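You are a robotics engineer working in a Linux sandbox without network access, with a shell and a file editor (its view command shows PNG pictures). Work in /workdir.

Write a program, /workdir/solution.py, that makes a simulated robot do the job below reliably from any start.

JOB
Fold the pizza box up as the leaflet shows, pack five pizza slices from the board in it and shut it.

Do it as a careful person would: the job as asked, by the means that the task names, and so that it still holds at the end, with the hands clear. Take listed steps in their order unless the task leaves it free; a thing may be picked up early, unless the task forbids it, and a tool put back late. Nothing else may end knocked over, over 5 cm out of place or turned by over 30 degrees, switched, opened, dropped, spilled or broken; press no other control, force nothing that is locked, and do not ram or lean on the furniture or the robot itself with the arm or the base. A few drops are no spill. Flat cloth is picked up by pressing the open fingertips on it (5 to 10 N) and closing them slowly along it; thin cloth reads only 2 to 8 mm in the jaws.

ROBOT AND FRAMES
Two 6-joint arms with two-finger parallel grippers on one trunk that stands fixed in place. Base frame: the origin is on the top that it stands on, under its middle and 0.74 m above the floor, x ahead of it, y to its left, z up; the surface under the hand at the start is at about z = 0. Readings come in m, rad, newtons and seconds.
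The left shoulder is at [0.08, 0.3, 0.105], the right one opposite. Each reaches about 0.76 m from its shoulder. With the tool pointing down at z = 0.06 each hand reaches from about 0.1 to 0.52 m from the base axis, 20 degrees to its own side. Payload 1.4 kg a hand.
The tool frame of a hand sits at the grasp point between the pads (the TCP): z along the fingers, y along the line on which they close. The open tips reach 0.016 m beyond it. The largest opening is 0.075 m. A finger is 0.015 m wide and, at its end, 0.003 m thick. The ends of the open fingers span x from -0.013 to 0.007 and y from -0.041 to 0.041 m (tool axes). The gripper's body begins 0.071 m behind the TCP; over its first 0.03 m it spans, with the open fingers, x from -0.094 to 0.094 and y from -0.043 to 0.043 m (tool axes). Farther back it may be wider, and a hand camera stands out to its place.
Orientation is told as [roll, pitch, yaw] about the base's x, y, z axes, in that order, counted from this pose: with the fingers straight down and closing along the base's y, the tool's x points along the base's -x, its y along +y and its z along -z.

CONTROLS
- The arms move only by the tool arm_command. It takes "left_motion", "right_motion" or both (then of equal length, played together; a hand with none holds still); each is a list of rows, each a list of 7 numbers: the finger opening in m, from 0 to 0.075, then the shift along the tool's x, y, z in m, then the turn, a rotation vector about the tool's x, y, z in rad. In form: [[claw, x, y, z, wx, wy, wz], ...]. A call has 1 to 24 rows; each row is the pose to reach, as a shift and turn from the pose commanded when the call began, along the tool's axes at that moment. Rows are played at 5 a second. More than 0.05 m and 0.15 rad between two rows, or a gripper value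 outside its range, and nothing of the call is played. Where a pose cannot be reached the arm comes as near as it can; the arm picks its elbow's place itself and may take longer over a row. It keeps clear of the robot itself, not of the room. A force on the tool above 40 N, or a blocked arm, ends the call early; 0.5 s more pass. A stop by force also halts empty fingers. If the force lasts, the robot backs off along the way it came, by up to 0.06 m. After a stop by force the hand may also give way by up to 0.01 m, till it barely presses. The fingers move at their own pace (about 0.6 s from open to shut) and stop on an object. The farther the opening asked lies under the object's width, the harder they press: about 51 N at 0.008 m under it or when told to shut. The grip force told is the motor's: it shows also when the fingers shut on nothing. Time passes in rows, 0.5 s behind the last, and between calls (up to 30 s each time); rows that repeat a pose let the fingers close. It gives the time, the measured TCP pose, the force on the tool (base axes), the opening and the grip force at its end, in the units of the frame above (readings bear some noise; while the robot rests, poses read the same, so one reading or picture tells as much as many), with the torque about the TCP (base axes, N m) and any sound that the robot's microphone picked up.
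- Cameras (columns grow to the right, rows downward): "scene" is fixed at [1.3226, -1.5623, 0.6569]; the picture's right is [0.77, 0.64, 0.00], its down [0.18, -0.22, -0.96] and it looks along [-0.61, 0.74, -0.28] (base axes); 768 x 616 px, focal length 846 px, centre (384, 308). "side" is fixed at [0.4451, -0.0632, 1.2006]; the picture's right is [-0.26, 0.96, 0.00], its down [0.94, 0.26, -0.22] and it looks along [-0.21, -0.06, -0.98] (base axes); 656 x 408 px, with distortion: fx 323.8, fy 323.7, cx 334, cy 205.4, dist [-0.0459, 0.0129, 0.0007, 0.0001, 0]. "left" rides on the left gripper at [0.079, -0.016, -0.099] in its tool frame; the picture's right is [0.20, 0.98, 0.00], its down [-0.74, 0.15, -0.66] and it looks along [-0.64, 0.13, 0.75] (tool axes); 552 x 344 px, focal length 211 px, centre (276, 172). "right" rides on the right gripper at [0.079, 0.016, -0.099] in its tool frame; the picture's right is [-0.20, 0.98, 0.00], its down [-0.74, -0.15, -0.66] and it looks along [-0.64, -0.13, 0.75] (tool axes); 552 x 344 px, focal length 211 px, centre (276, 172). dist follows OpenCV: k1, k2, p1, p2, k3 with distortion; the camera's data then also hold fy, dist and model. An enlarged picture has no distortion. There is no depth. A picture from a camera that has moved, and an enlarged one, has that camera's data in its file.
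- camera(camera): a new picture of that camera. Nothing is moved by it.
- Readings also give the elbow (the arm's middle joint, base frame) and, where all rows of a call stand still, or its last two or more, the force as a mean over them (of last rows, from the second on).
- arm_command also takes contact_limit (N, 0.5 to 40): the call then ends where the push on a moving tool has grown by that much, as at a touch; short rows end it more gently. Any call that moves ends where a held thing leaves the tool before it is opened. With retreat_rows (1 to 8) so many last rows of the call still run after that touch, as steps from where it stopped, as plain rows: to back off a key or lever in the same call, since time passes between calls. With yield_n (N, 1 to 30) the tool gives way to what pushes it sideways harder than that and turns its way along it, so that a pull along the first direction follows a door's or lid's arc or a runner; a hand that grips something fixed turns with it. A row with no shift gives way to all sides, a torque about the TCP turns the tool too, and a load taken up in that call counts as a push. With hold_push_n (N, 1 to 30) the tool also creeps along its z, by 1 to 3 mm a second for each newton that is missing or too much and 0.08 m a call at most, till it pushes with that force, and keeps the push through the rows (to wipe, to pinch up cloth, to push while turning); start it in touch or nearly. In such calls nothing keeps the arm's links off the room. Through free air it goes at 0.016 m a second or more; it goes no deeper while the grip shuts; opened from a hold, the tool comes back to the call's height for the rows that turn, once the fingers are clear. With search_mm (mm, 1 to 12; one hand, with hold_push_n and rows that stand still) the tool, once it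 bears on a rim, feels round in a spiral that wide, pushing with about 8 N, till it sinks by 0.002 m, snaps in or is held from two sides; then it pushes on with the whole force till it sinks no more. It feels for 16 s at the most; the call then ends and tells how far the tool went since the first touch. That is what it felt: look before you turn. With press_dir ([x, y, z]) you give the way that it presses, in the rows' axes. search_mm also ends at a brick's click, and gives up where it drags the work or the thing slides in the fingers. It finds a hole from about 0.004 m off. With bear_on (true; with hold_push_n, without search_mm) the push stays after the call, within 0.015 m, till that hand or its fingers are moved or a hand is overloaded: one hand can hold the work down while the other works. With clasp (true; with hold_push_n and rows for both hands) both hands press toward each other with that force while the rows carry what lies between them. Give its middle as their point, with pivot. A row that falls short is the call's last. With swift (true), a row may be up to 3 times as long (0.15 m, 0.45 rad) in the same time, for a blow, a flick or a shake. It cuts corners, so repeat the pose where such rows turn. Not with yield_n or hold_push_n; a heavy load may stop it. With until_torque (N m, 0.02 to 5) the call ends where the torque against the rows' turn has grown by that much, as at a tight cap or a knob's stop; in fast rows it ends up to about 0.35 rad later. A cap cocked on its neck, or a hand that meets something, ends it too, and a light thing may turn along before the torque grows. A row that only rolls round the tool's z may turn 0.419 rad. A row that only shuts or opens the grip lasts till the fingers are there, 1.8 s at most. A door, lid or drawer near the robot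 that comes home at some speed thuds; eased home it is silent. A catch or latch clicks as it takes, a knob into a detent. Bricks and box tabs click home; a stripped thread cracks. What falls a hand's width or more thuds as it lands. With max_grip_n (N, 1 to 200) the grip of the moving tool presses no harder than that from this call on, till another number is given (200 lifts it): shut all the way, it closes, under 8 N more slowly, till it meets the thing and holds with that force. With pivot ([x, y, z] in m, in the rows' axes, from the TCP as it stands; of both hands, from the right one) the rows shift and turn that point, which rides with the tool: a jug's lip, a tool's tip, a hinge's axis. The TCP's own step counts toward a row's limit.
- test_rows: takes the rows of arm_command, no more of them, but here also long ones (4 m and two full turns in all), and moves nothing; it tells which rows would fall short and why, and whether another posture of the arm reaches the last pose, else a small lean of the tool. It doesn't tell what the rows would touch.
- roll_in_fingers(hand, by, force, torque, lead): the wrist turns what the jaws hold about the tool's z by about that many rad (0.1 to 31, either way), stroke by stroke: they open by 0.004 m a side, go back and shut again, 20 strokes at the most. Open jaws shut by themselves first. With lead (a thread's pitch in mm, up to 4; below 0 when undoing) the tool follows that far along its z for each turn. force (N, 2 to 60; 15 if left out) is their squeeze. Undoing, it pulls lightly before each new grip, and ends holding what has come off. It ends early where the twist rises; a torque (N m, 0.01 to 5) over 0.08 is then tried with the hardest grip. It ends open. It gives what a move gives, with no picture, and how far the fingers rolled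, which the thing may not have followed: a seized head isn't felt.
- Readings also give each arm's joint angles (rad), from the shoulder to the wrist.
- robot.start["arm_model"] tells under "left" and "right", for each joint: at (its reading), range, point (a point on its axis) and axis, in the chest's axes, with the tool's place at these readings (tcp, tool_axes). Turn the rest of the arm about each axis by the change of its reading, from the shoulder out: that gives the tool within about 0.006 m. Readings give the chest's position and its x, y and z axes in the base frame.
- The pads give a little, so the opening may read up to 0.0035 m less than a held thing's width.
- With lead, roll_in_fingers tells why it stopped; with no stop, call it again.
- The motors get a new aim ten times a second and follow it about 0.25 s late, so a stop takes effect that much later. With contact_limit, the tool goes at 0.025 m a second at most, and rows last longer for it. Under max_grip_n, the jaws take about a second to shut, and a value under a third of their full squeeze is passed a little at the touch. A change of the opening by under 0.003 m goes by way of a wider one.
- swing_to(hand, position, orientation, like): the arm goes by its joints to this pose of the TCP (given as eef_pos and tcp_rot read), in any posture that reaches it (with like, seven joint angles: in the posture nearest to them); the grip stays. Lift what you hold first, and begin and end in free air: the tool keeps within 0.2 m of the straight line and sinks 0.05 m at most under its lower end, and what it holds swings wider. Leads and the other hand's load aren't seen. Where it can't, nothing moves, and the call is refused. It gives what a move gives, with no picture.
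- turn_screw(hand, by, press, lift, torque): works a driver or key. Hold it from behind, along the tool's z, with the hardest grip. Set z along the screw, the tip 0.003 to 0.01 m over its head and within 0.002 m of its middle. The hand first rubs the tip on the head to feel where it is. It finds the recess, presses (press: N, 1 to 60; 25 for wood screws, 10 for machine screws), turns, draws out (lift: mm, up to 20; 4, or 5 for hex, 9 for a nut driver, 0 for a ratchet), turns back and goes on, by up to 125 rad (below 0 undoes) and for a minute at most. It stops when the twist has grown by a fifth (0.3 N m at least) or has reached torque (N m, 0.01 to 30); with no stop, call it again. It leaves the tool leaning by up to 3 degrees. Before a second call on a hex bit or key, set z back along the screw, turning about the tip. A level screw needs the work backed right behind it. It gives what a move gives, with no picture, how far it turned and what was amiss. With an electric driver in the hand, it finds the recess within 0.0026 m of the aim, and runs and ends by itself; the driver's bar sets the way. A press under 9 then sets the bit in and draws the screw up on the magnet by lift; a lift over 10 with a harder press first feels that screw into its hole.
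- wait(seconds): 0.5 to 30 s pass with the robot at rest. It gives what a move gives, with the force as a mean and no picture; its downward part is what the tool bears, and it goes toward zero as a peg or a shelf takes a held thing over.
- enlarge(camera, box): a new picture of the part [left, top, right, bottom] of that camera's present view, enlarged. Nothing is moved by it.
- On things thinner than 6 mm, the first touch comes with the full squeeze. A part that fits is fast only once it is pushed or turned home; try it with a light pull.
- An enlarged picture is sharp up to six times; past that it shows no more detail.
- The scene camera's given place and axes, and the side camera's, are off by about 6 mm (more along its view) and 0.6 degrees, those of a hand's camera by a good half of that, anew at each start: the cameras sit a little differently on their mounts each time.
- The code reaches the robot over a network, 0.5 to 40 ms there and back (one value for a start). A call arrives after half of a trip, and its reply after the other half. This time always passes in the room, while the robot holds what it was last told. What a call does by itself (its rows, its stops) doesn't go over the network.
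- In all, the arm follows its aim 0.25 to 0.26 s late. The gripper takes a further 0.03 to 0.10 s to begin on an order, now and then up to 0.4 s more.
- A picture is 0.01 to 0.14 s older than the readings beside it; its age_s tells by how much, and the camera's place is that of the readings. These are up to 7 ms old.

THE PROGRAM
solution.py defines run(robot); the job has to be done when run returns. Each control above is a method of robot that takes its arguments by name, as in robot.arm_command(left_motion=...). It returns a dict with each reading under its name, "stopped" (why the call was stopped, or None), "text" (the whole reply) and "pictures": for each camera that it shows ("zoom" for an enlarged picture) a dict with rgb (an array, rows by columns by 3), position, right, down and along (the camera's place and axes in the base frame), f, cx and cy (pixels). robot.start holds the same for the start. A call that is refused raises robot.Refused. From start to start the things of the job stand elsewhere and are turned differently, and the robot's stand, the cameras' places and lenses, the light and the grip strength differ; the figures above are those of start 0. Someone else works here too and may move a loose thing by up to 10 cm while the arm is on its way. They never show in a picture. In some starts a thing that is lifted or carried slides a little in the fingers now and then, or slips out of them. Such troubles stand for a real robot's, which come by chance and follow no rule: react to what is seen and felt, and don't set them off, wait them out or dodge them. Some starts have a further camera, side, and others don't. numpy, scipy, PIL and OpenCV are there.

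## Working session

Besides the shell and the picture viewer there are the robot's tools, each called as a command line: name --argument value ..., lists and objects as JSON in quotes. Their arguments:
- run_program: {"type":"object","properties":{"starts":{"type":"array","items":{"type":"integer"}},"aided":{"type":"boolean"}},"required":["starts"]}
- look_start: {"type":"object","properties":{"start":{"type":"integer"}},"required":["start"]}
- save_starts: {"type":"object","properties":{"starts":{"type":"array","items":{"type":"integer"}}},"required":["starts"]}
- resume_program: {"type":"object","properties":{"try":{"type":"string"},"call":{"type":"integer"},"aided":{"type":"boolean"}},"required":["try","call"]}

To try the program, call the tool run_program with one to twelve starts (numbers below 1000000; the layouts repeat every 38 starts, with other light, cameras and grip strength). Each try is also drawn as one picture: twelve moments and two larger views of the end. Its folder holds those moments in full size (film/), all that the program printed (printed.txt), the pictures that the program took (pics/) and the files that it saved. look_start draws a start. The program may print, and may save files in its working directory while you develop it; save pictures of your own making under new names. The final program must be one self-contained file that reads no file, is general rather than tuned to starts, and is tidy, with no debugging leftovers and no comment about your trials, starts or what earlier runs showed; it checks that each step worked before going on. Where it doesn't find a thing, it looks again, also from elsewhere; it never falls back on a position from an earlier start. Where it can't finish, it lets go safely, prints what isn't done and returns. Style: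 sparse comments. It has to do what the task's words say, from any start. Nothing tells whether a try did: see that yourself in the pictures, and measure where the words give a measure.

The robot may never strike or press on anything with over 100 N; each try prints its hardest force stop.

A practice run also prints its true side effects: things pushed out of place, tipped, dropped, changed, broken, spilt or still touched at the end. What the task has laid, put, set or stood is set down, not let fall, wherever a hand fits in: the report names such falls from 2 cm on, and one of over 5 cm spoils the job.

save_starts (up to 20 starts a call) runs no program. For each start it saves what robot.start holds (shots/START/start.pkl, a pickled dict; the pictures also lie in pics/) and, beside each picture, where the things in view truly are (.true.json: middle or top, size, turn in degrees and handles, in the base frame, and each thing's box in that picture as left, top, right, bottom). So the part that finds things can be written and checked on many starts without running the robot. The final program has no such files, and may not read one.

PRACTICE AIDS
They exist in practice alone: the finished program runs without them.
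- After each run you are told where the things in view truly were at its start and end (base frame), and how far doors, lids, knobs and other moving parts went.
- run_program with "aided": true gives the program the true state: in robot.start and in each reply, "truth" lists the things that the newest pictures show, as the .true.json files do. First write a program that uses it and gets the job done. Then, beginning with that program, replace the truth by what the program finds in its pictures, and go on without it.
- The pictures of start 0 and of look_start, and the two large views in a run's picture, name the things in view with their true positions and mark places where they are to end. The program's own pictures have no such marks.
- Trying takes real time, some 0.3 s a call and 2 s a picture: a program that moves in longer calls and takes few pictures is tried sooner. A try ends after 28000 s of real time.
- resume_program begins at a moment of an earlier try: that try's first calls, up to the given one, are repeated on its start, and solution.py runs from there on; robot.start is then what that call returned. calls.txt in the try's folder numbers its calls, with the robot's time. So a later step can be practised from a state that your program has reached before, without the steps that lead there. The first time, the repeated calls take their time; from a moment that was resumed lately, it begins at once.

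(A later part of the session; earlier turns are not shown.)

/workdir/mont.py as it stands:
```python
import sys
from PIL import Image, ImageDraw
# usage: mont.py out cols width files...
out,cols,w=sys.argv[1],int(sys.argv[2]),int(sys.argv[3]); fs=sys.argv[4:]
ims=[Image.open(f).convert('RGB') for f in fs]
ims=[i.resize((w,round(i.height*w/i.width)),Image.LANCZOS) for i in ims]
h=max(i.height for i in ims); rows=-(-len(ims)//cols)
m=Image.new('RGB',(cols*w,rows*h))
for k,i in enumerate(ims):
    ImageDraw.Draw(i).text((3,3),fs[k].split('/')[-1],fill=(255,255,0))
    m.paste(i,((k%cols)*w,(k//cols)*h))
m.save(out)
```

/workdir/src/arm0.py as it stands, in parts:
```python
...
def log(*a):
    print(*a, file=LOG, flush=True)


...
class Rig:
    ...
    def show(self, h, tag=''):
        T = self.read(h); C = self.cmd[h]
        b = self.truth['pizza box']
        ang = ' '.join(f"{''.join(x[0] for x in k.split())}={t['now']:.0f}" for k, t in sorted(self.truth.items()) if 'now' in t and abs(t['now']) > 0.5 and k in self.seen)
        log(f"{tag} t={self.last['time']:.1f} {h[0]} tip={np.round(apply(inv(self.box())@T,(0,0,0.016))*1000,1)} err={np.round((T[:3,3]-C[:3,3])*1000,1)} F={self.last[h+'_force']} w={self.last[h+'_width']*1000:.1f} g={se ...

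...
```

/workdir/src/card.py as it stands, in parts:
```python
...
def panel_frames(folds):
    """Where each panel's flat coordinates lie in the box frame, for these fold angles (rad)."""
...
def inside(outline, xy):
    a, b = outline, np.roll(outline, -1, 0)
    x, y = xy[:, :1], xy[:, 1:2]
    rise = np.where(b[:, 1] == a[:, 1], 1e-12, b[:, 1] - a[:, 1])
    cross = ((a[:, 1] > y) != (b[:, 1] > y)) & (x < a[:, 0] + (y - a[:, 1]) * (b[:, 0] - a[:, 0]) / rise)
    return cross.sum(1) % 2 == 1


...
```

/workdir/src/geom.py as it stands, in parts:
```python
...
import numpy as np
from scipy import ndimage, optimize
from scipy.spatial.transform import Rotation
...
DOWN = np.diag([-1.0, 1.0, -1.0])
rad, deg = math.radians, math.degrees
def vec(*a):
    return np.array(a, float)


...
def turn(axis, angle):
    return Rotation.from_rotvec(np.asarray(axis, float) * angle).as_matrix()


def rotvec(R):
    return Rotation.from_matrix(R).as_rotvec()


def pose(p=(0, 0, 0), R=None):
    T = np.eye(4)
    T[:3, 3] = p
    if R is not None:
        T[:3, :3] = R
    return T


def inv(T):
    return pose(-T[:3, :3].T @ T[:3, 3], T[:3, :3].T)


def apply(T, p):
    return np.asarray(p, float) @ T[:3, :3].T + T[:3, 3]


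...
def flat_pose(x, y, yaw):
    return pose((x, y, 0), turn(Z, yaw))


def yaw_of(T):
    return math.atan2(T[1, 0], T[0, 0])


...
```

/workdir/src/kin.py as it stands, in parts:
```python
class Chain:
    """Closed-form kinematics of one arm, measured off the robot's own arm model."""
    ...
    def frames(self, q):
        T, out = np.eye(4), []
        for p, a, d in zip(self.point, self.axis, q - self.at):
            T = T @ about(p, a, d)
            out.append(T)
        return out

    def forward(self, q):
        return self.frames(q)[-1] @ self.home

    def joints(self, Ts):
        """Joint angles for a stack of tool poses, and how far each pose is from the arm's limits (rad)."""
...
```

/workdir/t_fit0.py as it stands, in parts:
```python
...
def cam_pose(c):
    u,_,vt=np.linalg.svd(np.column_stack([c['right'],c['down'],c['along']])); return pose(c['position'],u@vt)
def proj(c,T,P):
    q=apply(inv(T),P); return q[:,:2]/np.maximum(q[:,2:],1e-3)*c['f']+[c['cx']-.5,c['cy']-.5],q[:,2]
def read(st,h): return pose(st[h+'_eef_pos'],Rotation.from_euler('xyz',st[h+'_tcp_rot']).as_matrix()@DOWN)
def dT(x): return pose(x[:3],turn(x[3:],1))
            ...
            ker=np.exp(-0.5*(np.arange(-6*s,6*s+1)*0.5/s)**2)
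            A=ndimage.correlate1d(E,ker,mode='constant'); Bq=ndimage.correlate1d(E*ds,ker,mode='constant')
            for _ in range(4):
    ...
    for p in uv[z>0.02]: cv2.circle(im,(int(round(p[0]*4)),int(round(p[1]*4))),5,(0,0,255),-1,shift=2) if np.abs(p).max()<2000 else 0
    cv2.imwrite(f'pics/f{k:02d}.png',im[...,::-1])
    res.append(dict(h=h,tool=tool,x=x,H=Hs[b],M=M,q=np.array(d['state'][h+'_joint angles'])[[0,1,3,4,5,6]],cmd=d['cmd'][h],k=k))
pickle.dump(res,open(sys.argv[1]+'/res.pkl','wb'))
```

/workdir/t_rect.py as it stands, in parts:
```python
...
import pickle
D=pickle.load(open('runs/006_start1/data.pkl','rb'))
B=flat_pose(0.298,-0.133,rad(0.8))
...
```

View /workdir/pics/m.png

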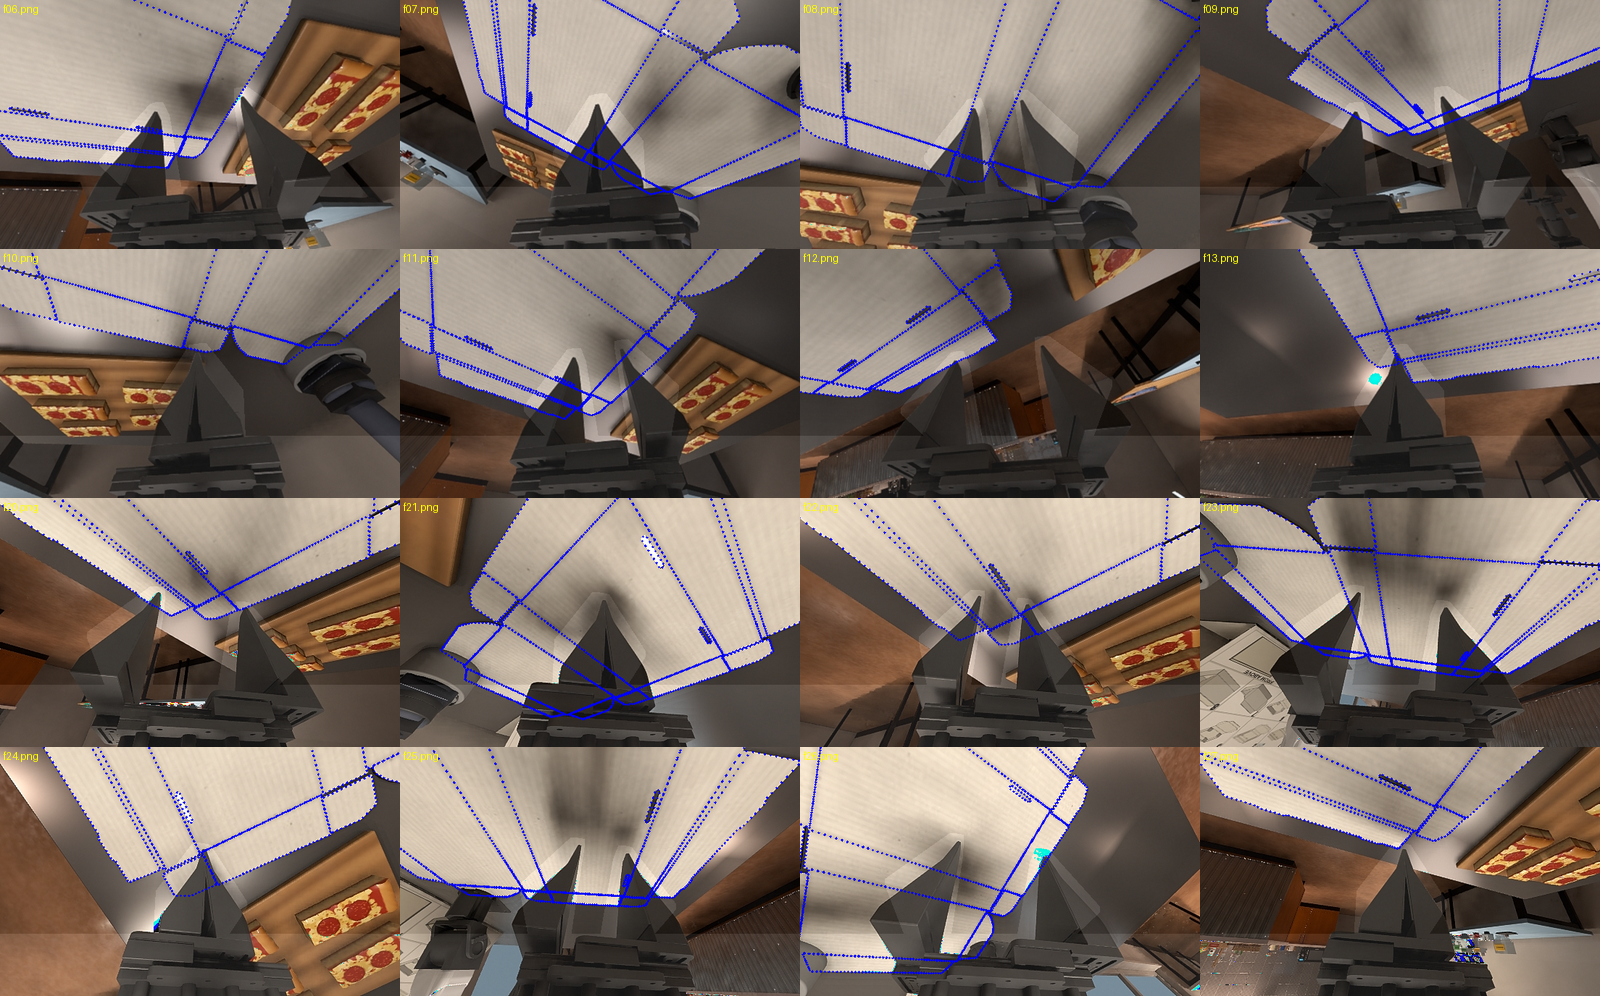

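```bash
cd /workdir && cat > t_err.py <<'EOF'
exec(''.join(open(f'src/{n}.py').read() for n in ('geom','kin','card')))
import pickle,sys
np.set_printoptions(precision=2,suppress=True,linewidth=200)
D=pickle.load(open(sys.argv[1]+'/data.pkl','rb')); res=pickle.load(open(sys.argv[1]+'/res.pkl','rb'))
def dT(x): return pose(x[:3],turn(x[3:],1))
def logT(T): return np.r_[T[:3,3],rotvec(T[:3,:3])]
for h in ('right','left'):
    c=Chain(D['start'],h); rs=[r for r in res if r['h']==h]
    print(h,'fk vs read',np.abs([logT(inv(c.forward(r['q']))@r['tool'])*[1e3,1e3,1e3,57,57,57] for r in rs]).max(0))
    print('mount',rs[0]['M'][:3,3]*1000,np.std([r['M'][:3,3]*1000 for r in rs],0))
    for r in rs:
        q=c.joints([r['tool']])[0][0]; r['qq']=q
        F=c.frames(q); pts=[apply(f,p) for f,p in zip(F,c.point)]; ax=[f[:3,:3]@a for f,a in zip(F,c.axis)]
        ms=[(1,1.3,(pts[1]+pts[2])/2),(2,0.9,(pts[2]+pts[3])/2),(3,0.45,pts[4]),(4,0.4,apply(r['tool'],(-.044,0,-.16))),(5,0.6,apply(r['tool'],(-.035,0,-.085)))]
        r['tau']=np.array([sum(np.cross(p-pts[j],-9.81*m*Z)@ax[j] for l,m,p in ms if l>=j) for j in range(6)])
        r['lag']=c.joints([r['cmd']])[0][0]-q
    def model(p,r,mode):
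        dq=p[:6].copy()
        if 'f' in mode: dq+=p[12:18]*r['tau']
        if 'b' in mode: dq+=p[18:24]*np.tanh(r['tau']/0.05)
        if 'l' in mode: dq+=p[24:30]*np.tanh(r['lag']/0.002)
        T=c.forward(r['qq']+dq)@inv(c.forward(r['qq']))@r['tool']@dT(p[6:12])
        if 'w' in mode: T=dT(p[30:36])@T
        return T
    sig=np.r_[[.04]*6,[.004]*3,[.008]*3,[.01]*6,[.02]*6,[.01]*6,[.003]*3,[.01]*3]
    for mode in ('','f','fb','fl','fw','fblw'):
        def f(p,raw=False):
            e=np.array([logT(inv(r['tool']@dT(r['x']))@model(p,r,mode)) for r in rs])
            return e if raw else np.r_[(e/([.001]*3+[.005]*3)).ravel(),p/sig]
        p=optimize.least_squares(f,np.zeros(36),x_scale=sig).x
        print(mode,'rms',np.sqrt((f(p,1)**2).mean(0))*[1e3,1e3,1e3,57,57,57],'off',np.degrees(p[:6]),'mount',p[6:12]*[1e3,1e3,1e3,57,57,57])
        if mode in('f','fb','fblw'): print('    flex',np.degrees(p[12:18]),'back',np.degrees(p[18:24]),'lag',np.degrees(p[24:30]),'w',p[30:]*[1e3,1e3,1e3,57,57,57])
    print(np.degrees([r['lag'] for r in rs]).std(0),np.degrees([r['lag'] for r in rs]).mean(0), np.array([r['tau'] for r in rs]).std(0))
EOF
python3 t_err.py runs/006_start1
```

```text
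right fk vs read [0.73 0.52 0.67 0.08 0.13 0.11]
mount [ 79.09  16.84 -99.48] [0.29 0.23 0.2 ]
 rms [2.53 3.27 3.95 0.43 0.42 0.22] off [ 0.95 -2.16  5.91 -7.   -2.07 -0.45] mount [ -3.6    0.83 -13.26   0.33  -0.24  -0.03]
f rms [2.61 3.26 2.47 0.47 0.46 0.23] off [ 1.03 -4.52  8.   -6.55 -1.76 -0.36] mount [-4.09  1.01 -9.85 -0.18 -0.2  -0.02]
    flex [-0.    0.28 -0.49  1.2   0.75 -0.02] back [0. 0. 0. 0. 0. 0.] lag [0. 0. 0. 0. 0. 0.] w [0. 0. 0. 0. 0. 0.]
fb rms [2.56 3.25 2.4  0.5  0.46 0.24] off [ 1.02 -3.63  6.71 -6.58 -1.74 -0.39] mount [-4.12  1.15 -9.79 -0.21 -0.21 -0.03]
    flex [-0.    0.29 -0.58  0.76  0.58 -0.  ] back [ 0.   -0.91  1.68  0.26  0.05 -0.23] lag [0. 0. 0. 0. 0. 0.] w [0. 0. 0. 0. 0. 0.]
fl rms [2.31 3.02 2.27 0.47 0.54 0.22] off [ 1.03 -4.65  8.13 -6.29 -1.7  -0.35] mount [-3.73  0.93 -8.56 -0.24 -0.11 -0.02]
fw rms [0.52 0.29 0.42 0.14 0.17 0.1 ] off [ 0.98 -0.27  0.55 -4.11 -2.73 -1.53] mount [-0.83  1.25  1.27  0.12  0.17 -0.07]
fblw rms [0.47 0.27 0.38 0.12 0.13 0.08] off [ 0.91 -0.16  0.48 -4.11 -2.76 -1.55] mount [-0.69  1.38  1.95  0.07  0.18 -0.08]
    flex [ 0.    0.04 -0.02  0.33  0.11 -0.  ] back [ 0.   -0.04  0.12  0.2   0.11 -0.09] lag [ 0.04 -0.01 -0.03 -0.02 -0.11 -0.04] w [-6.31 -3.36 -1.69 -0.45 -0.75 -1.26]
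[0.1  0.15 0.15 0.36 0.45 0.39] [-0.    0.03 -0.07  0.08  0.06 -0.07] [0.   2.07 0.34 0.29 0.1  0.01]
left fk vs read [0.82 0.69 0.48 0.08 0.08 0.1 ]
mount [ 79.53 -16.84 -98.82] [0.55 0.47 0.13]
 rms [1.51 1.15 1.56 0.22 0.2  0.23] off [-0.47  1.53 -0.93  1.87  1.57 -0.54] mount [-2.03 -3.73 -2.51 -0.16  0.46  0.06]
f rms [1.42 1.02 1.49 0.21 0.19 0.23] off [-0.48  2.04 -2.55  1.95  1.57 -0.54] mount [-2.08 -3.8  -2.   -0.14  0.43  0.06]
    flex [-0.   -0.05  0.29  0.16 -0.07 -0.03] back [0. 0. 0. 0. 0. 0.] lag [0. 0. 0. 0. 0. 0.] w [0. 0. 0. 0. 0. 0.]
fb rms [1.41 1.   1.49 0.2  0.19 0.22] off [-0.48  1.63 -2.21  1.1   1.57 -0.56] mount [-2.09 -3.84 -1.74 -0.13  0.43  0.06]
    flex [-0.   -0.05  0.32  0.13 -0.33 -0.  ] back [ 0.    0.41 -0.55  0.92  0.09 -0.22] lag [0. 0. 0. 0. 0. 0.] w [0. 0. 0. 0. 0. 0.]
fl rms [1.12 0.85 1.3  0.22 0.18 0.23] off [-0.46  0.88 -2.56  2.1   1.58 -0.52] mount [-2.1  -3.57 -1.54 -0.16  0.43  0.06]
fw rms [0.88 0.57 0.51 0.16 0.14 0.17] off [-0.84  1.19  0.16  1.3   0.72 -0.16] mount [-2.46 -2.81 -0.81 -0.27  0.37  0.03]
fblw rms [0.83 0.48 0.45 0.12 0.13 0.15] off [-0.83  0.79 -0.28  0.77  0.74 -0.19] mount [-2.49 -2.78 -0.22 -0.25  0.34  0.04]
    flex [-0.    0.01  0.15  0.28 -0.11 -0.  ] back [-0.    0.2  -0.07  0.67  0.13 -0.28] lag [ 0.12 -0.06 -0.08 -0.02 -0.07  0.01] w [ 3.82  1.01 -0.88  0.22 -0.97 -0.63]
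[0.05 0.17 0.24 0.39 0.42 0.34] [-0.    0.02 -0.02 -0.04 -0.15  0.02] [0.   0.98 0.24 0.23 0.12 0.01]
```

```bash
cd /workdir && cat > src/body.py <<'EOF'


HANDS = ('left', 'right')
TIP = 0.016
# Convex pieces of one finger, closed, on the tool's +y side, and of the gripper's body (tool axes).
FINGER = [np.array([(x, y, z) for x0, x1, t, z in piece for x in (x0, x1) for y in (0, t)]) / 1000 for piece in (
    [(-4, 6, 3, 16), (-27, 7, 8, -8)], [(-27, 7, 8, -8), (-52, 7, 17, -32)], [(-52, 7, 17, -32), (-92, 7, 24, -43), (-92, 7, 24, -56)])]


def block(lo, hi):
    return np.array([(x, y, z) for x in (lo[0], hi[0]) for y in (lo[1], hi[1]) for z in (lo[2], hi[2])], float)


RAIL = block((-0.094, -0.047, -0.075), (0.007, 0.047, -0.054))
MOTOR = block((-0.094, -0.033, -0.2), (-0.012, 0.033, -0.075))
MOUNT = block((-0.012, -0.028, -0.122), (0.098, 0.028, -0.088))
POST = [(vec(0, 0, 0.005), vec(0, 0, 0.07), 0.05), (vec(0, 0, 0.07), vec(-0.16, 0, 0.62), 0.025)]


def finger_pieces(opening):
    return [(p + (0, opening / 2, 0)) * (1, s, 1) for p in FINGER for s in (1, -1)]


def arm_capsules(chain, q):
    p = [apply(T, a) for T, a in zip(chain.frames(q), chain.point)]
    wrist = apply(chain.forward(q), chain.wrist)
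    return [(p[0] * (1, 1, 0), p[0], 0.042), (p[0], p[1], 0.052), (p[1], p[2], 0.04), (p[2], p[2] + 0.3 * (p[3] - p[2]), 0.065),
            (p[2], p[3], 0.055), (p[3], wrist, 0.045), (wrist, wrist + 1.6 * (p[4] - wrist), 0.042)]


def capsule_hull(a, b, r):
    ball = np.vstack([np.eye(3), -np.eye(3), block(-np.ones(3), np.ones(3)) / 3 ** 0.5]) * r * 1.15
    return np.vstack([a + ball, b + ball])
EOF
cat > src/world.py <<'EOF'


def nudge(x):
    return pose(x[:3], turn(x[3:6], 1.0))


def read_pose(reply, hand):
    return pose(reply[hand + '_eef_pos'], Rotation.from_euler('xyz', reply[hand + '_tcp_rot']).as_matrix() @ DOWN)


def read_joints(reply, hand):
    return np.array(reply[hand + '_joint angles'])[[0, 1, 3, 4, 5, 6]]


def weight_torques(chain, q):
    F = chain.frames(q)
    p = [apply(T, a) for T, a in zip(F, chain.point)]
    tool = F[-1] @ chain.home
    loads = [(1, 1.3, (p[1] + p[2]) / 2), (2, 0.9, (p[2] + p[3]) / 2), (3, 0.45, p[4]),
             (4, 0.4, apply(tool, (-0.044, 0, -0.16))), (5, 0.6, apply(tool, (-0.035, 0, -0.085)))]
    tau = np.zeros(6)
    for j in range(1, 6):
        arm = sum(m * (c - p[j]) for link, m, c in loads if link >= j)
        a = F[j][:3, :3] @ chain.axis[j]
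        tau[j] = 9.81 * (arm[0] * a[1] - arm[1] * a[0])
    return tau


class View:
    """One picture, with the robot's readings at that time."""

    def __init__(self, camera, picture, reply):
        self.camera, self.reply = camera, reply
        self.rgb = picture['rgb']
        self.f, self.centre = picture['f'], vec(picture['cx'], picture['cy']) - 0.5
        if 'dist' in picture:
            K = np.array([[self.f, 0, self.centre[0]], [0, picture.get('fy', self.f), self.centre[1]], [0, 0, 1]])
            K2 = K.copy()
            K2[1, 1] = self.f
            self.rgb = cv2.undistort(self.rgb, K, np.array(picture['dist'], float), None, K2)
        u, _, vt = np.linalg.svd(np.column_stack([picture['right'], picture['down'], picture['along']]))
        self.told = pose(picture['position'], u @ vt)
        self.log = np.log(self.rgb.astype(np.float32) + 12)
        self.gray = self.log.mean(2)
        self.size = vec(*self.gray.shape[::-1])
        self.slip = np.zeros(6)
        self.hidden = None

    def project(self, eye, points):
        q = (points - eye[:3, 3]) @ eye[:3, :3]
        return q[..., :2] / np.maximum(q[..., 2:], 1e-3) * self.f + self.centre, q[..., 2]

    def within(self, uv, margin=0):
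        return ((uv > margin) & (uv < self.size - 1 - margin)).all(-1)

    def sample(self, image, uv, outside=np.nan):
        uv = np.clip(uv, -1e4, 1e4).astype(np.float32)
        return cv2.remap(image, uv[..., 0], uv[..., 1], cv2.INTER_LINEAR, borderValue=(outside,) * 4)


class World:
    """A running estimate of the box's place and folds, and of the errors of the arms and cameras."""

    ARM = [0.005] * 3 + [0.015] * 3 + [0.015] * 3 + [0.05] * 3 + [0.002, 0.003, 0.006, 0.004] + [0.004] * 2
    LENS = [0.003] * 3 + [0.005] * 3
    FIXED = [0.01] * 3 + [0.012] * 3
    SLIP = vec(0.0005, 0.0005, 0.0005, 0.002, 0.002, 0.002)

    def __init__(self, start):
        self.chain = {h: Chain(start, h) for h in HANDS}
        parts = {'box': [0.0] * 6, 'folds': [0.0] * len(FOLDS), 'scene': self.FIXED, 'side': self.FIXED}
        for h in HANDS:
            parts[h + ' arm'], parts[h] = self.ARM, self.LENS
        ends = np.cumsum([len(p) for p in parts.values()])
        self.part = {k: np.arange(e - len(p), e) for (k, p), e in zip(parts.items(), ends)}
        self.x = np.zeros(ends[-1])
        self.P = np.diag(np.concatenate(list(parts.values())) ** 2)

    def box(self, x=None):
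        b = (self.x if x is None else x)[self.part['box']]
        return flat_pose(b[0], b[1], b[2]) @ nudge([0, 0, b[3], b[4], b[5], 0])

    def folds(self, x=None):
        return dict(zip(FOLDS, (self.x if x is None else x)[self.part['folds']]))

    def fold(self, name):
        return self.x[self.index(name)]

    def index(self, name):
        return self.part['folds'][FOLDS.index(name)]

    def assume(self, i, value, spread):
        self.x[i] = value
        self.P[i, :] = self.P[:, i] = 0
        self.P[i, i] = np.square(spread)

    def put_box(self, T, shift=0.01, twist=0.03):
        self.assume(self.part['box'], [T[0, 3], T[1, 3], yaw_of(T), 0, 0, 0], [shift, shift, twist, 0, 0, 0])

    def loosen(self, shift, twist):
        i = self.part['box'][:3]
        self.P[i, i] += np.square([shift, shift, twist])

    def joint_error(self, hand, tau, x):
        e = x[self.part[hand + ' arm']]
        d = e[6:12].copy()
        d[1:5] += e[12:16] * (tau[1:5] - (6, 3.5, 0, 0))
        d[3:5] += e[16:18] * np.tanh(tau[3:5] / 0.05)
        return d

    def tool(self, hand, reply, x=None, tau=None):
        """Where the tool truly is at these readings."""
        x = self.x if x is None else x
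        chain, q = self.chain[hand], read_joints(reply, hand)
        tau = weight_torques(chain, q) if tau is None else tau
        true = nudge(x[self.part[hand + ' arm']]) @ chain.forward(q + self.joint_error(hand, tau, x))
        return true @ inv(chain.forward(q)) @ read_pose(reply, hand)

    def motor_joints(self, hand, Ts):
        """The joint readings at which the tool truly is at these poses, and the room to the joints' ends."""
        chain = self.chain[hand]
        q, room = chain.joints(inv(nudge(self.x[self.part[hand + ' arm']])) @ np.asarray(Ts))
        return np.array([a - self.joint_error(hand, weight_torques(chain, a), self.x) for a in q]), room

    def eye(self, view, x=None, slip=None):
        x = self.x if x is None else x
        slip = view.slip if slip is None else slip
        error = nudge(x[self.part[view.camera]])
        if view.camera not in HANDS:
            return view.told @ error @ nudge(slip * 0.2)
        mount = inv(read_pose(view.reply, view.camera)) @ view.told
        return self.tool(view.camera, view.reply, x) @ nudge(slip) @ mount @ error

    def robot_mask(self, view):
        eye = self.eye(view)
        hulls = [capsule_hull(*c) for c in POST]
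        for h in HANDS:
            tool = self.tool(h, view.reply)
            pieces = finger_pieces(view.reply[h + '_width']) + [RAIL]
            capsules = arm_capsules(self.chain[h], read_joints(view.reply, h))
            if h == view.camera:
                capsules = capsules[:3]
            else:
                pieces += [MOTOR, MOUNT]
            hulls += [apply(tool, p) for p in pieces] + [capsule_hull(*c) for c in capsules]
        mask = np.zeros(view.gray.shape, np.uint8)
        for points in hulls:
            depth = (points - eye[:3, 3]) @ eye[:3, 2] - 0.02
            front, behind = np.nonzero(depth > 0)[0], np.nonzero(depth <= 0)[0]
            if not len(front):
                continue
            cuts = [points[i] + (points[j] - points[i]) * depth[i] / (depth[i] - depth[j]) for i in front for j in behind]
            uv = view.project(eye, np.array(list(points[front]) + cuts))[0]
            cv2.fillConvexPoly(mask, cv2.convexHull(np.clip(uv, -2e4, 2e4).astype(np.int32)), 1)
        return cv2.dilate(mask, np.ones((7, 7), np.uint8)).astype(np.float32)

    def frames(self, x=None):
        box = self.box(x)
        return np.array([box @ T for T in panel_frames(self.folds(x)).values()])

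    def marks(self, view, x=None):
        """The edge points that this view should show."""
        x = self.x if x is None else x
        eye, frames = self.eye(view, x), self.frames(x)
        local = np.einsum('pji,pj->pi', frames[:, :3, :3], eye[:3, 3] - frames[:, :3, 3])
        seen_from = local[MARK_PANEL]
        upper = seen_from[:, 2] > THICK / 2
        place = np.column_stack([MARK_XY, np.where(upper, THICK, 0.0)])
        ray = seen_from - place
        length = np.linalg.norm(ray, axis=1)
        R = frames[MARK_PANEL, :3, :3]
        points = np.einsum('nij,nj->ni', R, place) + frames[MARK_PANEL, :3, 3]
        angle = np.abs(x[self.part['folds']])[MARK_FOLD]
        crease = MARK_FOLD >= 0
        ridge = crease & (angle < 0.2)
        keep = ~crease | (ridge & upper & (MARK_PANEL == MARK_FOLD + 1)) | (crease & ~upper & (angle > 0.9))
        keep &= np.abs(ray[:, 2]) > 0.1 * length
        uv, depth = view.project(eye, points)
        keep &= (depth > 0.03) & view.within(uv, -20)
        index = np.nonzero(keep)[0]
        clear = np.ones(len(index), bool)
        for i, name in enumerate(NAMES):
            p = (points[index] - frames[i, :3, 3]) @ frames[i, :3, :3]
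            a, b = p[:, 2] - THICK / 2, local[i, 2] - THICK / 2
            through = np.nonzero((a * b < 0) & (MARK_PANEL[index] != i))[0]
            s = (a[through] / (a[through] - b))[:, None]
            clear[through[inside(PANELS[name]['outline'], p[through, :2] * (1 - s) + local[i, :2] * s)]] = False
        index = index[clear]
        out = np.einsum('nij,nj->ni', R[index, :, :2], MARK_NORMAL[index])
        along = view.project(eye, points[index] + 0.001 * np.cross(R[index, :, 2], out))[0] - uv[index]
        across = view.project(eye, points[index] + 0.001 * out)[0] - uv[index]
        scale = np.linalg.norm(along, axis=1) + 1e-9
        normal = along[:, ::-1] * (1, -1) / scale[:, None]
        width = (across * normal).sum(1)
        band = (ray[index, :2] * MARK_NORMAL[index]).sum(1) / length[index] * THICK * view.f / depth[index]
        return dict(index=index, place=place[index], uv=uv[index], normal=normal * np.sign(width)[:, None], width=np.abs(width),
                    weight=np.minimum(1, scale), ridge=ridge[index], cut=~crease[index], band=band)

    def evidence(self, view, m, reach):
        """How much each place across each mark looks like that edge, in half pixels; and where it can't be seen."""
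        if view.hidden is None:
            view.hidden = self.robot_mask(view)
        pad = 24
        steps = np.arange(-2 * reach - pad, 2 * reach + pad + 1) / 2
        line = m['uv'][:, None] + m['normal'][:, None] * steps[:, None]
        along = m['normal'][:, None, ::-1] * (1, -1)
        profile = np.mean([view.sample(view.gray, line + k * along) for k in (-2, 0, 2)], 0)
        blind = ndimage.maximum_filter1d(np.isnan(profile) | (view.sample(view.hidden, line, 1) > 0), 7)
        profile = np.nan_to_num(profile, nan=4.0)
        slope = 2 * ndimage.gaussian_filter1d(profile, 1.5, order=1)
        rising = np.where(m['cut'] & (m['band'] > 1), 0.0, np.where(m['cut'], 0.6, 0.8))[:, None]
        strength = np.maximum(np.tanh(-slope / 0.09), rising * np.tanh(slope / 0.09)) ** 2
        peak = np.abs(slope)
        for sigma, rows in ((2.5, m['width'] < 0.9), (4.5, (m['width'] >= 0.9) & (m['width'] < 1.6)), (7.0, m['width'] >= 1.6)):
            rows = rows & m['ridge']
            dip = ndimage.gaussian_filter1d(profile[rows] - profile[rows].mean(1, keepdims=True), sigma, order=2) * sigma ** 2
            even = np.abs(ndimage.gaussian_filter1d(profile[rows], sigma, order=1) * sigma) < 0.04
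            strength[rows] = 0.5 * np.tanh(np.maximum(dip, 0) / 0.02) ** 2 * (dip < 0.07) * even
            peak[rows] = dip
        strength *= (peak >= np.roll(peak, 1, 1)) & (peak > np.roll(peak, -1, 1)) & ~blind
        return strength[:, pad:-pad], blind[:, pad:-pad]

    def slopes(self, view, m):
        """How far each mark moves across its edge per unit of each unknown, and of the view's own slip."""
        def pixels(frames, eye):
            T = frames[MARK_PANEL[m['index']]]
            points = np.einsum('nij,nj->ni', T[:, :3, :3], m['place']) + T[:, :3, 3]
            return (view.project(eye, points)[0] * m['normal']).sum(1)

        frames, eye = self.frames(), self.eye(view)
        now = pixels(frames, eye)
        J = np.zeros((len(now), len(self.x) + 6))
        shape = np.r_[self.part['box'], self.part['folds']]
        for i in np.r_[shape, self.part[view.camera], self.part.get(view.camera + ' arm', [])].astype(int):
            if self.P[i, i] > 0:
                x = self.x.copy()
                x[i] += 1e-5
                J[:, i] = ((pixels(self.frames(x), eye) if i in shape else pixels(frames, self.eye(view, x))) - now) / 1e-5
        for i, d in enumerate(np.eye(6)):
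            J[:, len(self.x) + i] = (pixels(frames, self.eye(view, slip=view.slip + 1e-5 * d)) - now) / 1e-5
        return J

    def fit(self, views):
        """Moves the estimate to where the pictures show the card's edges. Gives the share of them found."""
        n, x0 = len(self.x), self.x.copy()
        value, basis = np.linalg.eigh(self.P)
        root = linalg.block_diag((basis * np.sqrt(np.maximum(value, 0)))[:, value > 1e-14], *[np.diag(self.SLIP)] * len(views))
        z = np.zeros(root.shape[1])
        rng = np.random.default_rng(0)
        for stage, most in enumerate((70, 12, 5)):
            sets = [(k, v, m) for k, v in enumerate(views) for m in [self.marks(v)] if len(m['index']) > 5]
            if not sets:
                self.x = x0
                return 0.0
            rows = []
            for k, v, m in sets:
                J = self.slopes(v, m)
                rows.append(J[:, :n] @ root[:n] + J[:, n:] @ root[n + 6 * k:n + 6 * k + 6])
            A = np.vstack(rows)
            spread = np.percentile(np.linalg.norm(A, axis=1), 90)
            reach = int(np.clip(3 * spread, 5, most))
            strength, blind = (np.vstack(a) for a in zip(*[self.evidence(v, m, reach) for _, v, m in sets]))
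            weight = np.concatenate([m['weight'] for _, _, m in sets])
            u, s, vt = np.linalg.svd(A, full_matrices=False)
            vt = vt[s > 0.05]
            tries = 1 if stage == 2 else int(np.clip(2 * reach, 8, 120))
            start = rng.normal(size=(tries, len(vt))) * min(0.9, reach / spread / 3)
            start[0] = 0
            step, H, found, at = self.climb(A @ vt.T, strength, weight, reach, vt @ z, start)
            z = z + vt.T @ step
            self.x = x0 + root[:n] @ z
            for k, v in enumerate(views):
                v.slip = root[n + 6 * k:n + 6 * k + 6] @ z
        weight = weight * ~blind[np.arange(len(at)), at] * np.concatenate([m['cut'] for _, _, m in sets])
        share = (weight * found).sum() / (weight.sum() + 5)
        if share < 0.3:
            self.x = x0
            for v in views:
                v.slip = np.zeros(6)
        else:
            gain = root[:n] @ vt.T
            self.P = self.P - gain @ (np.eye(len(H)) - np.linalg.inv(H)) @ gain.T
        return share

    @staticmethod
    def climb(A, strength, weight, reach, z, steps):
        places = np.arange(-2 * reach, 2 * reach + 1) / 2
        rows = np.arange(len(A))
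        for blur in np.geomspace(max(1.2, reach / 5), 0.9 if reach < 8 else 1.5, 4):
            kernel = np.exp(-0.5 * (np.arange(-int(6 * blur), int(6 * blur) + 1) / 2 / blur) ** 2)
            mass = ndimage.correlate1d(strength, kernel, mode='constant')
            moment = ndimage.correlate1d(strength * places, kernel, mode='constant')
            for _ in range(4):
                at = np.clip(np.round(2 * (steps @ A.T + reach)).astype(int), 0, len(places) - 1)
                a = mass[rows, at]
                pull = weight * a / (a + 0.15) * 0.25 / blur ** 2
                H = (A.T * pull[:, None].astype(np.float32)) @ A + np.eye(A.shape[1])
                steps = np.linalg.solve(H, ((pull * moment[rows, at] / (a + 1e-9)) @ A - z)[..., None])[..., 0]
            score = 0.5 * (weight * np.minimum(a, 1)).sum(1) - 0.5 * ((z + steps) ** 2).sum(1)
            order = np.argsort(-score)[:max(3, len(steps) // 2)]
            steps = steps[order]
        best = order[0]
        return steps[0], H[best], np.minimum(a[best], 1), at[best]
EOF
sed -i 's/from scipy import ndimage, optimize/from scipy import linalg, ndimage, optimize/' src/geom.py
cat > src/dbg.py <<'EOF'


def draw(w, view, name):
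    im = view.rgb.copy()
    if view.hidden is not None:
        im[..., 1] = np.where(view.hidden > 0, np.minimum(255, im[..., 1].astype(int) + 25), im[..., 1])
    m = w.marks(view)
    for p, c in zip(m['uv'], m['cut']):
        cv2.circle(im, (int(round(p[0] * 4)), int(round(p[1] * 4))), 4, (0, 0, 255) if c else (255, 0, 0), -1, shift=2)
    cv2.imwrite(name, im[..., ::-1])
EOF
cat > t_fit1.py <<'EOF'
exec(''.join(open(f'src/{n}.py').read() for n in ('geom','kin','card','body','world','dbg')))
import pickle,sys,time
np.set_printoptions(precision=1,suppress=True,linewidth=200)
D=pickle.load(open('runs/006_start1/data.pkl','rb'))
w=World(D['start']); w.put_box(flat_pose(0.298+0.01,-0.1333,rad(0.8+2)),0.01,0.03)
for k,d in enumerate(D['data']):
    h=d['tag']
    if k in (0,2,3,5): continue
    v=View('side' if h=='zoom' else h,d['pics'][h],d['state'])
    if h!='zoom': T0=inv(w.box())@w.tool(h,d['state'])
    t=time.time(); s=w.fit([v]); t=time.time()-t
    e=np.zeros(6)
    if h!='zoom':
        T1=inv(w.box())@w.tool(h,d['state'])@nudge(v.slip); e=np.r_[(T1-T0)[:3,3]*1000,np.degrees(rotvec(T1[:3,:3]@T0[:3,:3].T))]
    print(k,h,round(s,2),round(t,2),'surprise',e,'box',w.x[:3]*[1e3,1e3,57.3],'mount',w.x[w.part[v.camera]]*[1e3,1e3,1e3,57,57,57])
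    draw(w,v,f'pics/f{k:02d}.png')
EOF
export OMP_NUM_THREADS=1; python3 t_fit1.py; python3 mont.py pics/m.png 3 500 pics/f0[146-9].png pics/f2[0-2].png
```

```text
1 zoom 0.84 0.17 surprise [0. 0. 0. 0. 0. 0.] box [ 302.5 -131.9    0.7] mount [-1.9  8.6 10.  -0.2  0.2 -0.5]
4 zoom 0.45 0.12 surprise [0. 0. 0. 0. 0. 0.] box [ 303.2 -132.7    0.7] mount [-1.1  7.7  9.  -0.3  0.1 -0.5]
6 right 0.7 0.34 surprise [-2.2 11.3 -1.5  3.5 -1.   1.5] box [ 307.  -132.2    0.6] mount [ 0.1 -0.9  0.  -0.   0.   0. ]
7 right 0.72 0.27 surprise [-3.3  0.   1.5  0.2 -0.2  0.1] box [ 308.4 -132.     0.7] mount [ 0.9  0.6  1.  -0.1 -0.  -0. ]
8 right 0.81 0.22 surprise [-0.3  0.9 -2.3  0.3  0.2 -0.4] box [ 307.7 -130.3    0.7] mount [ 1.3 -0.2  1.2 -0.  -0.1 -0.1]
9 right 0.73 0.25 surprise [ 0.6 -0.2 -0.7 -0.1 -0.1 -0.1] box [ 308.  -130.2    0.7] mount [ 1.4 -0.1  0.6  0.  -0.1 -0.1]
10 right 0.69 0.16 surprise [-0.4  0.3  0.1 -0.  -0.   0. ] box [ 308.2 -130.1    0.7] mount [ 1.2 -0.3  1.  -0.  -0.1 -0.1]
11 right 0.8 0.25 surprise [ 0.4  0.4  0.1  0.1  0.1 -0.1] box [ 308.  -130.1    0.7] mount [ 1.5 -0.2  1.   0.1 -0.1 -0.1]
12 right 0.8 0.25 surprise [ 0.1 -0.7  0.6 -0.   0.1 -0. ] box [ 308.1 -130.2    0.7] mount [ 1.6 -0.6  1.6  0.1 -0.1 -0.2]
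13 right 0.74 0.18 surprise [ 0.5  0.2  0.1  0.1 -0.1 -0.1] box [ 307.9 -130.     0.7] mount [ 1.6 -0.5  1.7  0.1 -0.1 -0.2]
14 right 0.79 0.2 surprise [ 0.5  0.4  0.6  0.  -0.1  0. ] box [ 307.9 -130.     0.7] mount [ 1.8 -0.9  1.9  0.1 -0.1 -0.2]
15 right 0.76 0.18 surprise [-0.4  0.5 -0.2 -0.   0.1 -0. ] box [ 307.8 -130.2    0.7] mount [ 1.7 -0.9  2.   0.1 -0.1 -0.2]
16 right 0.73 0.17 surprise [-0.   0.2 -0.2  0.1  0.1  0. ] box [ 307.8 -130.1    0.7] mount [ 1.8 -0.9  2.   0.1 -0.1 -0.2]
17 right 0.77 0.2 surprise [ 0.1 -0.2 -0.1  0.   0.  -0. ] box [ 307.8 -130.1    0.7] mount [ 1.7 -0.9  2.   0.1 -0.1 -0.1]
18 right 0.66 0.17 surprise [-0.1  0.3 -0.1  0.  -0.   0. ] box [ 307.8 -130.1    0.7] mount [ 1.6 -0.9  2.   0.1 -0.1 -0.1]
19 right 0.8 0.19 surprise [ 0.7 -0.   0.  -0.  -0.1 -0.2] box [ 307.8 -130.1    0.7] mount [ 1.6 -0.9  1.8  0.1 -0.1 -0.1]
20 left 0.83 0.28 surprise [13.9 10.9 -4.8  2.9  0.6 -0.1] box [ 303.7 -129.6    0.8] mount [-1.5  0.9  0.6 -0.   0.   0.1]
21 left 0.82 0.36 surprise [-0.5  2.6 -1.   0.4 -0.4  0.3] box [ 302.8 -130.8    0.9] mount [-3.1  0.   1.1  0.4  0.1  0.2]
22 left 0.83 0.18 surprise [ 1.7  0.7 -2.   0.1 -0.1  0.1] box [ 302.6 -131.     0.9] mount [-3.6  1.8 -0.4  0.4  0.1  0.2]
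23 left 0.83 0.25 surprise [-0.3  0.5 -1.   0.2  0.2  0. ] box [ 302.4 -131.     0.9] mount [-3.6  2.  -0.3  0.4  0.1  0.2]
24 left 0.79 0.17 surprise [ 0.2 -1.3  0.3  0.1  0.4 -0.1] box [ 301.8 -130.7    1.1] mount [-3.4  1.6  0.7  0.3  0.2  0.2]
25 left 0.81 0.2 surprise [-1.4 -0.8 -0.3 -0.1  0.2 -0.1] box [ 301.6 -130.8    1.2] mount [-3.2  2.1  0.7  0.3  0.2  0.2]
26 left 0.84 0.2 surprise [-1.1  0.3 -0.4 -0.   0.  -0.1] box [ 301.3 -131.1    1.2] mount [-3.   2.3  0.7  0.2  0.2  0.2]
27 left 0.73 0.26 surprise [0.3 0.8 0.1 0.1 0.1 0.1] box [ 301.4 -131.3    1.2] mount [-3.1  2.1  1.1  0.3  0.2  0.3]
28 left 0.84 0.29 surprise [-0.7  0.2 -0.3 -0.1  0.1  0. ] box [ 301.4 -131.     1.2] mount [-3.2  2.3  0.8  0.2  0.2  0.2]
29 left 0.86 0.24 surprise [-0.8  0.6  0.   0.1 -0.  -0.1] box [ 301.3 -131.1    1.2] mount [-3.2  2.1  1.2  0.3  0.2  0.2]
30 left 0.79 0.17 surprise [ 0.1 -0.4  0.5 -0.1 -0.   0. ] box [ 301.3 -131.1    1.2] mount [-3.2  2.1  1.2  0.3  0.2  0.2]
31 left 0.58 0.16 surprise [-0.1  0.3 -0.8  0.1  0.1  0.1] box [ 301.3 -131.1    1.2] mount [-3.2  2.2  1.1  0.3  0.2  0.2]
32 left 0.81 0.24 surprise [-0.  -1.2  0.4 -0.2 -0.2 -0.1] box [ 301.5 -130.8    1.2] mount [-3.3  2.2  1.4  0.3  0.2  0.3]
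33 left 0.81 0.17 surprise [-0.5 -1.  -0.2 -0.1  0.  -0.1] box [ 301.5 -130.7    1.2] mount [-3.3  2.3  1.2  0.3  0.2  0.2]
```

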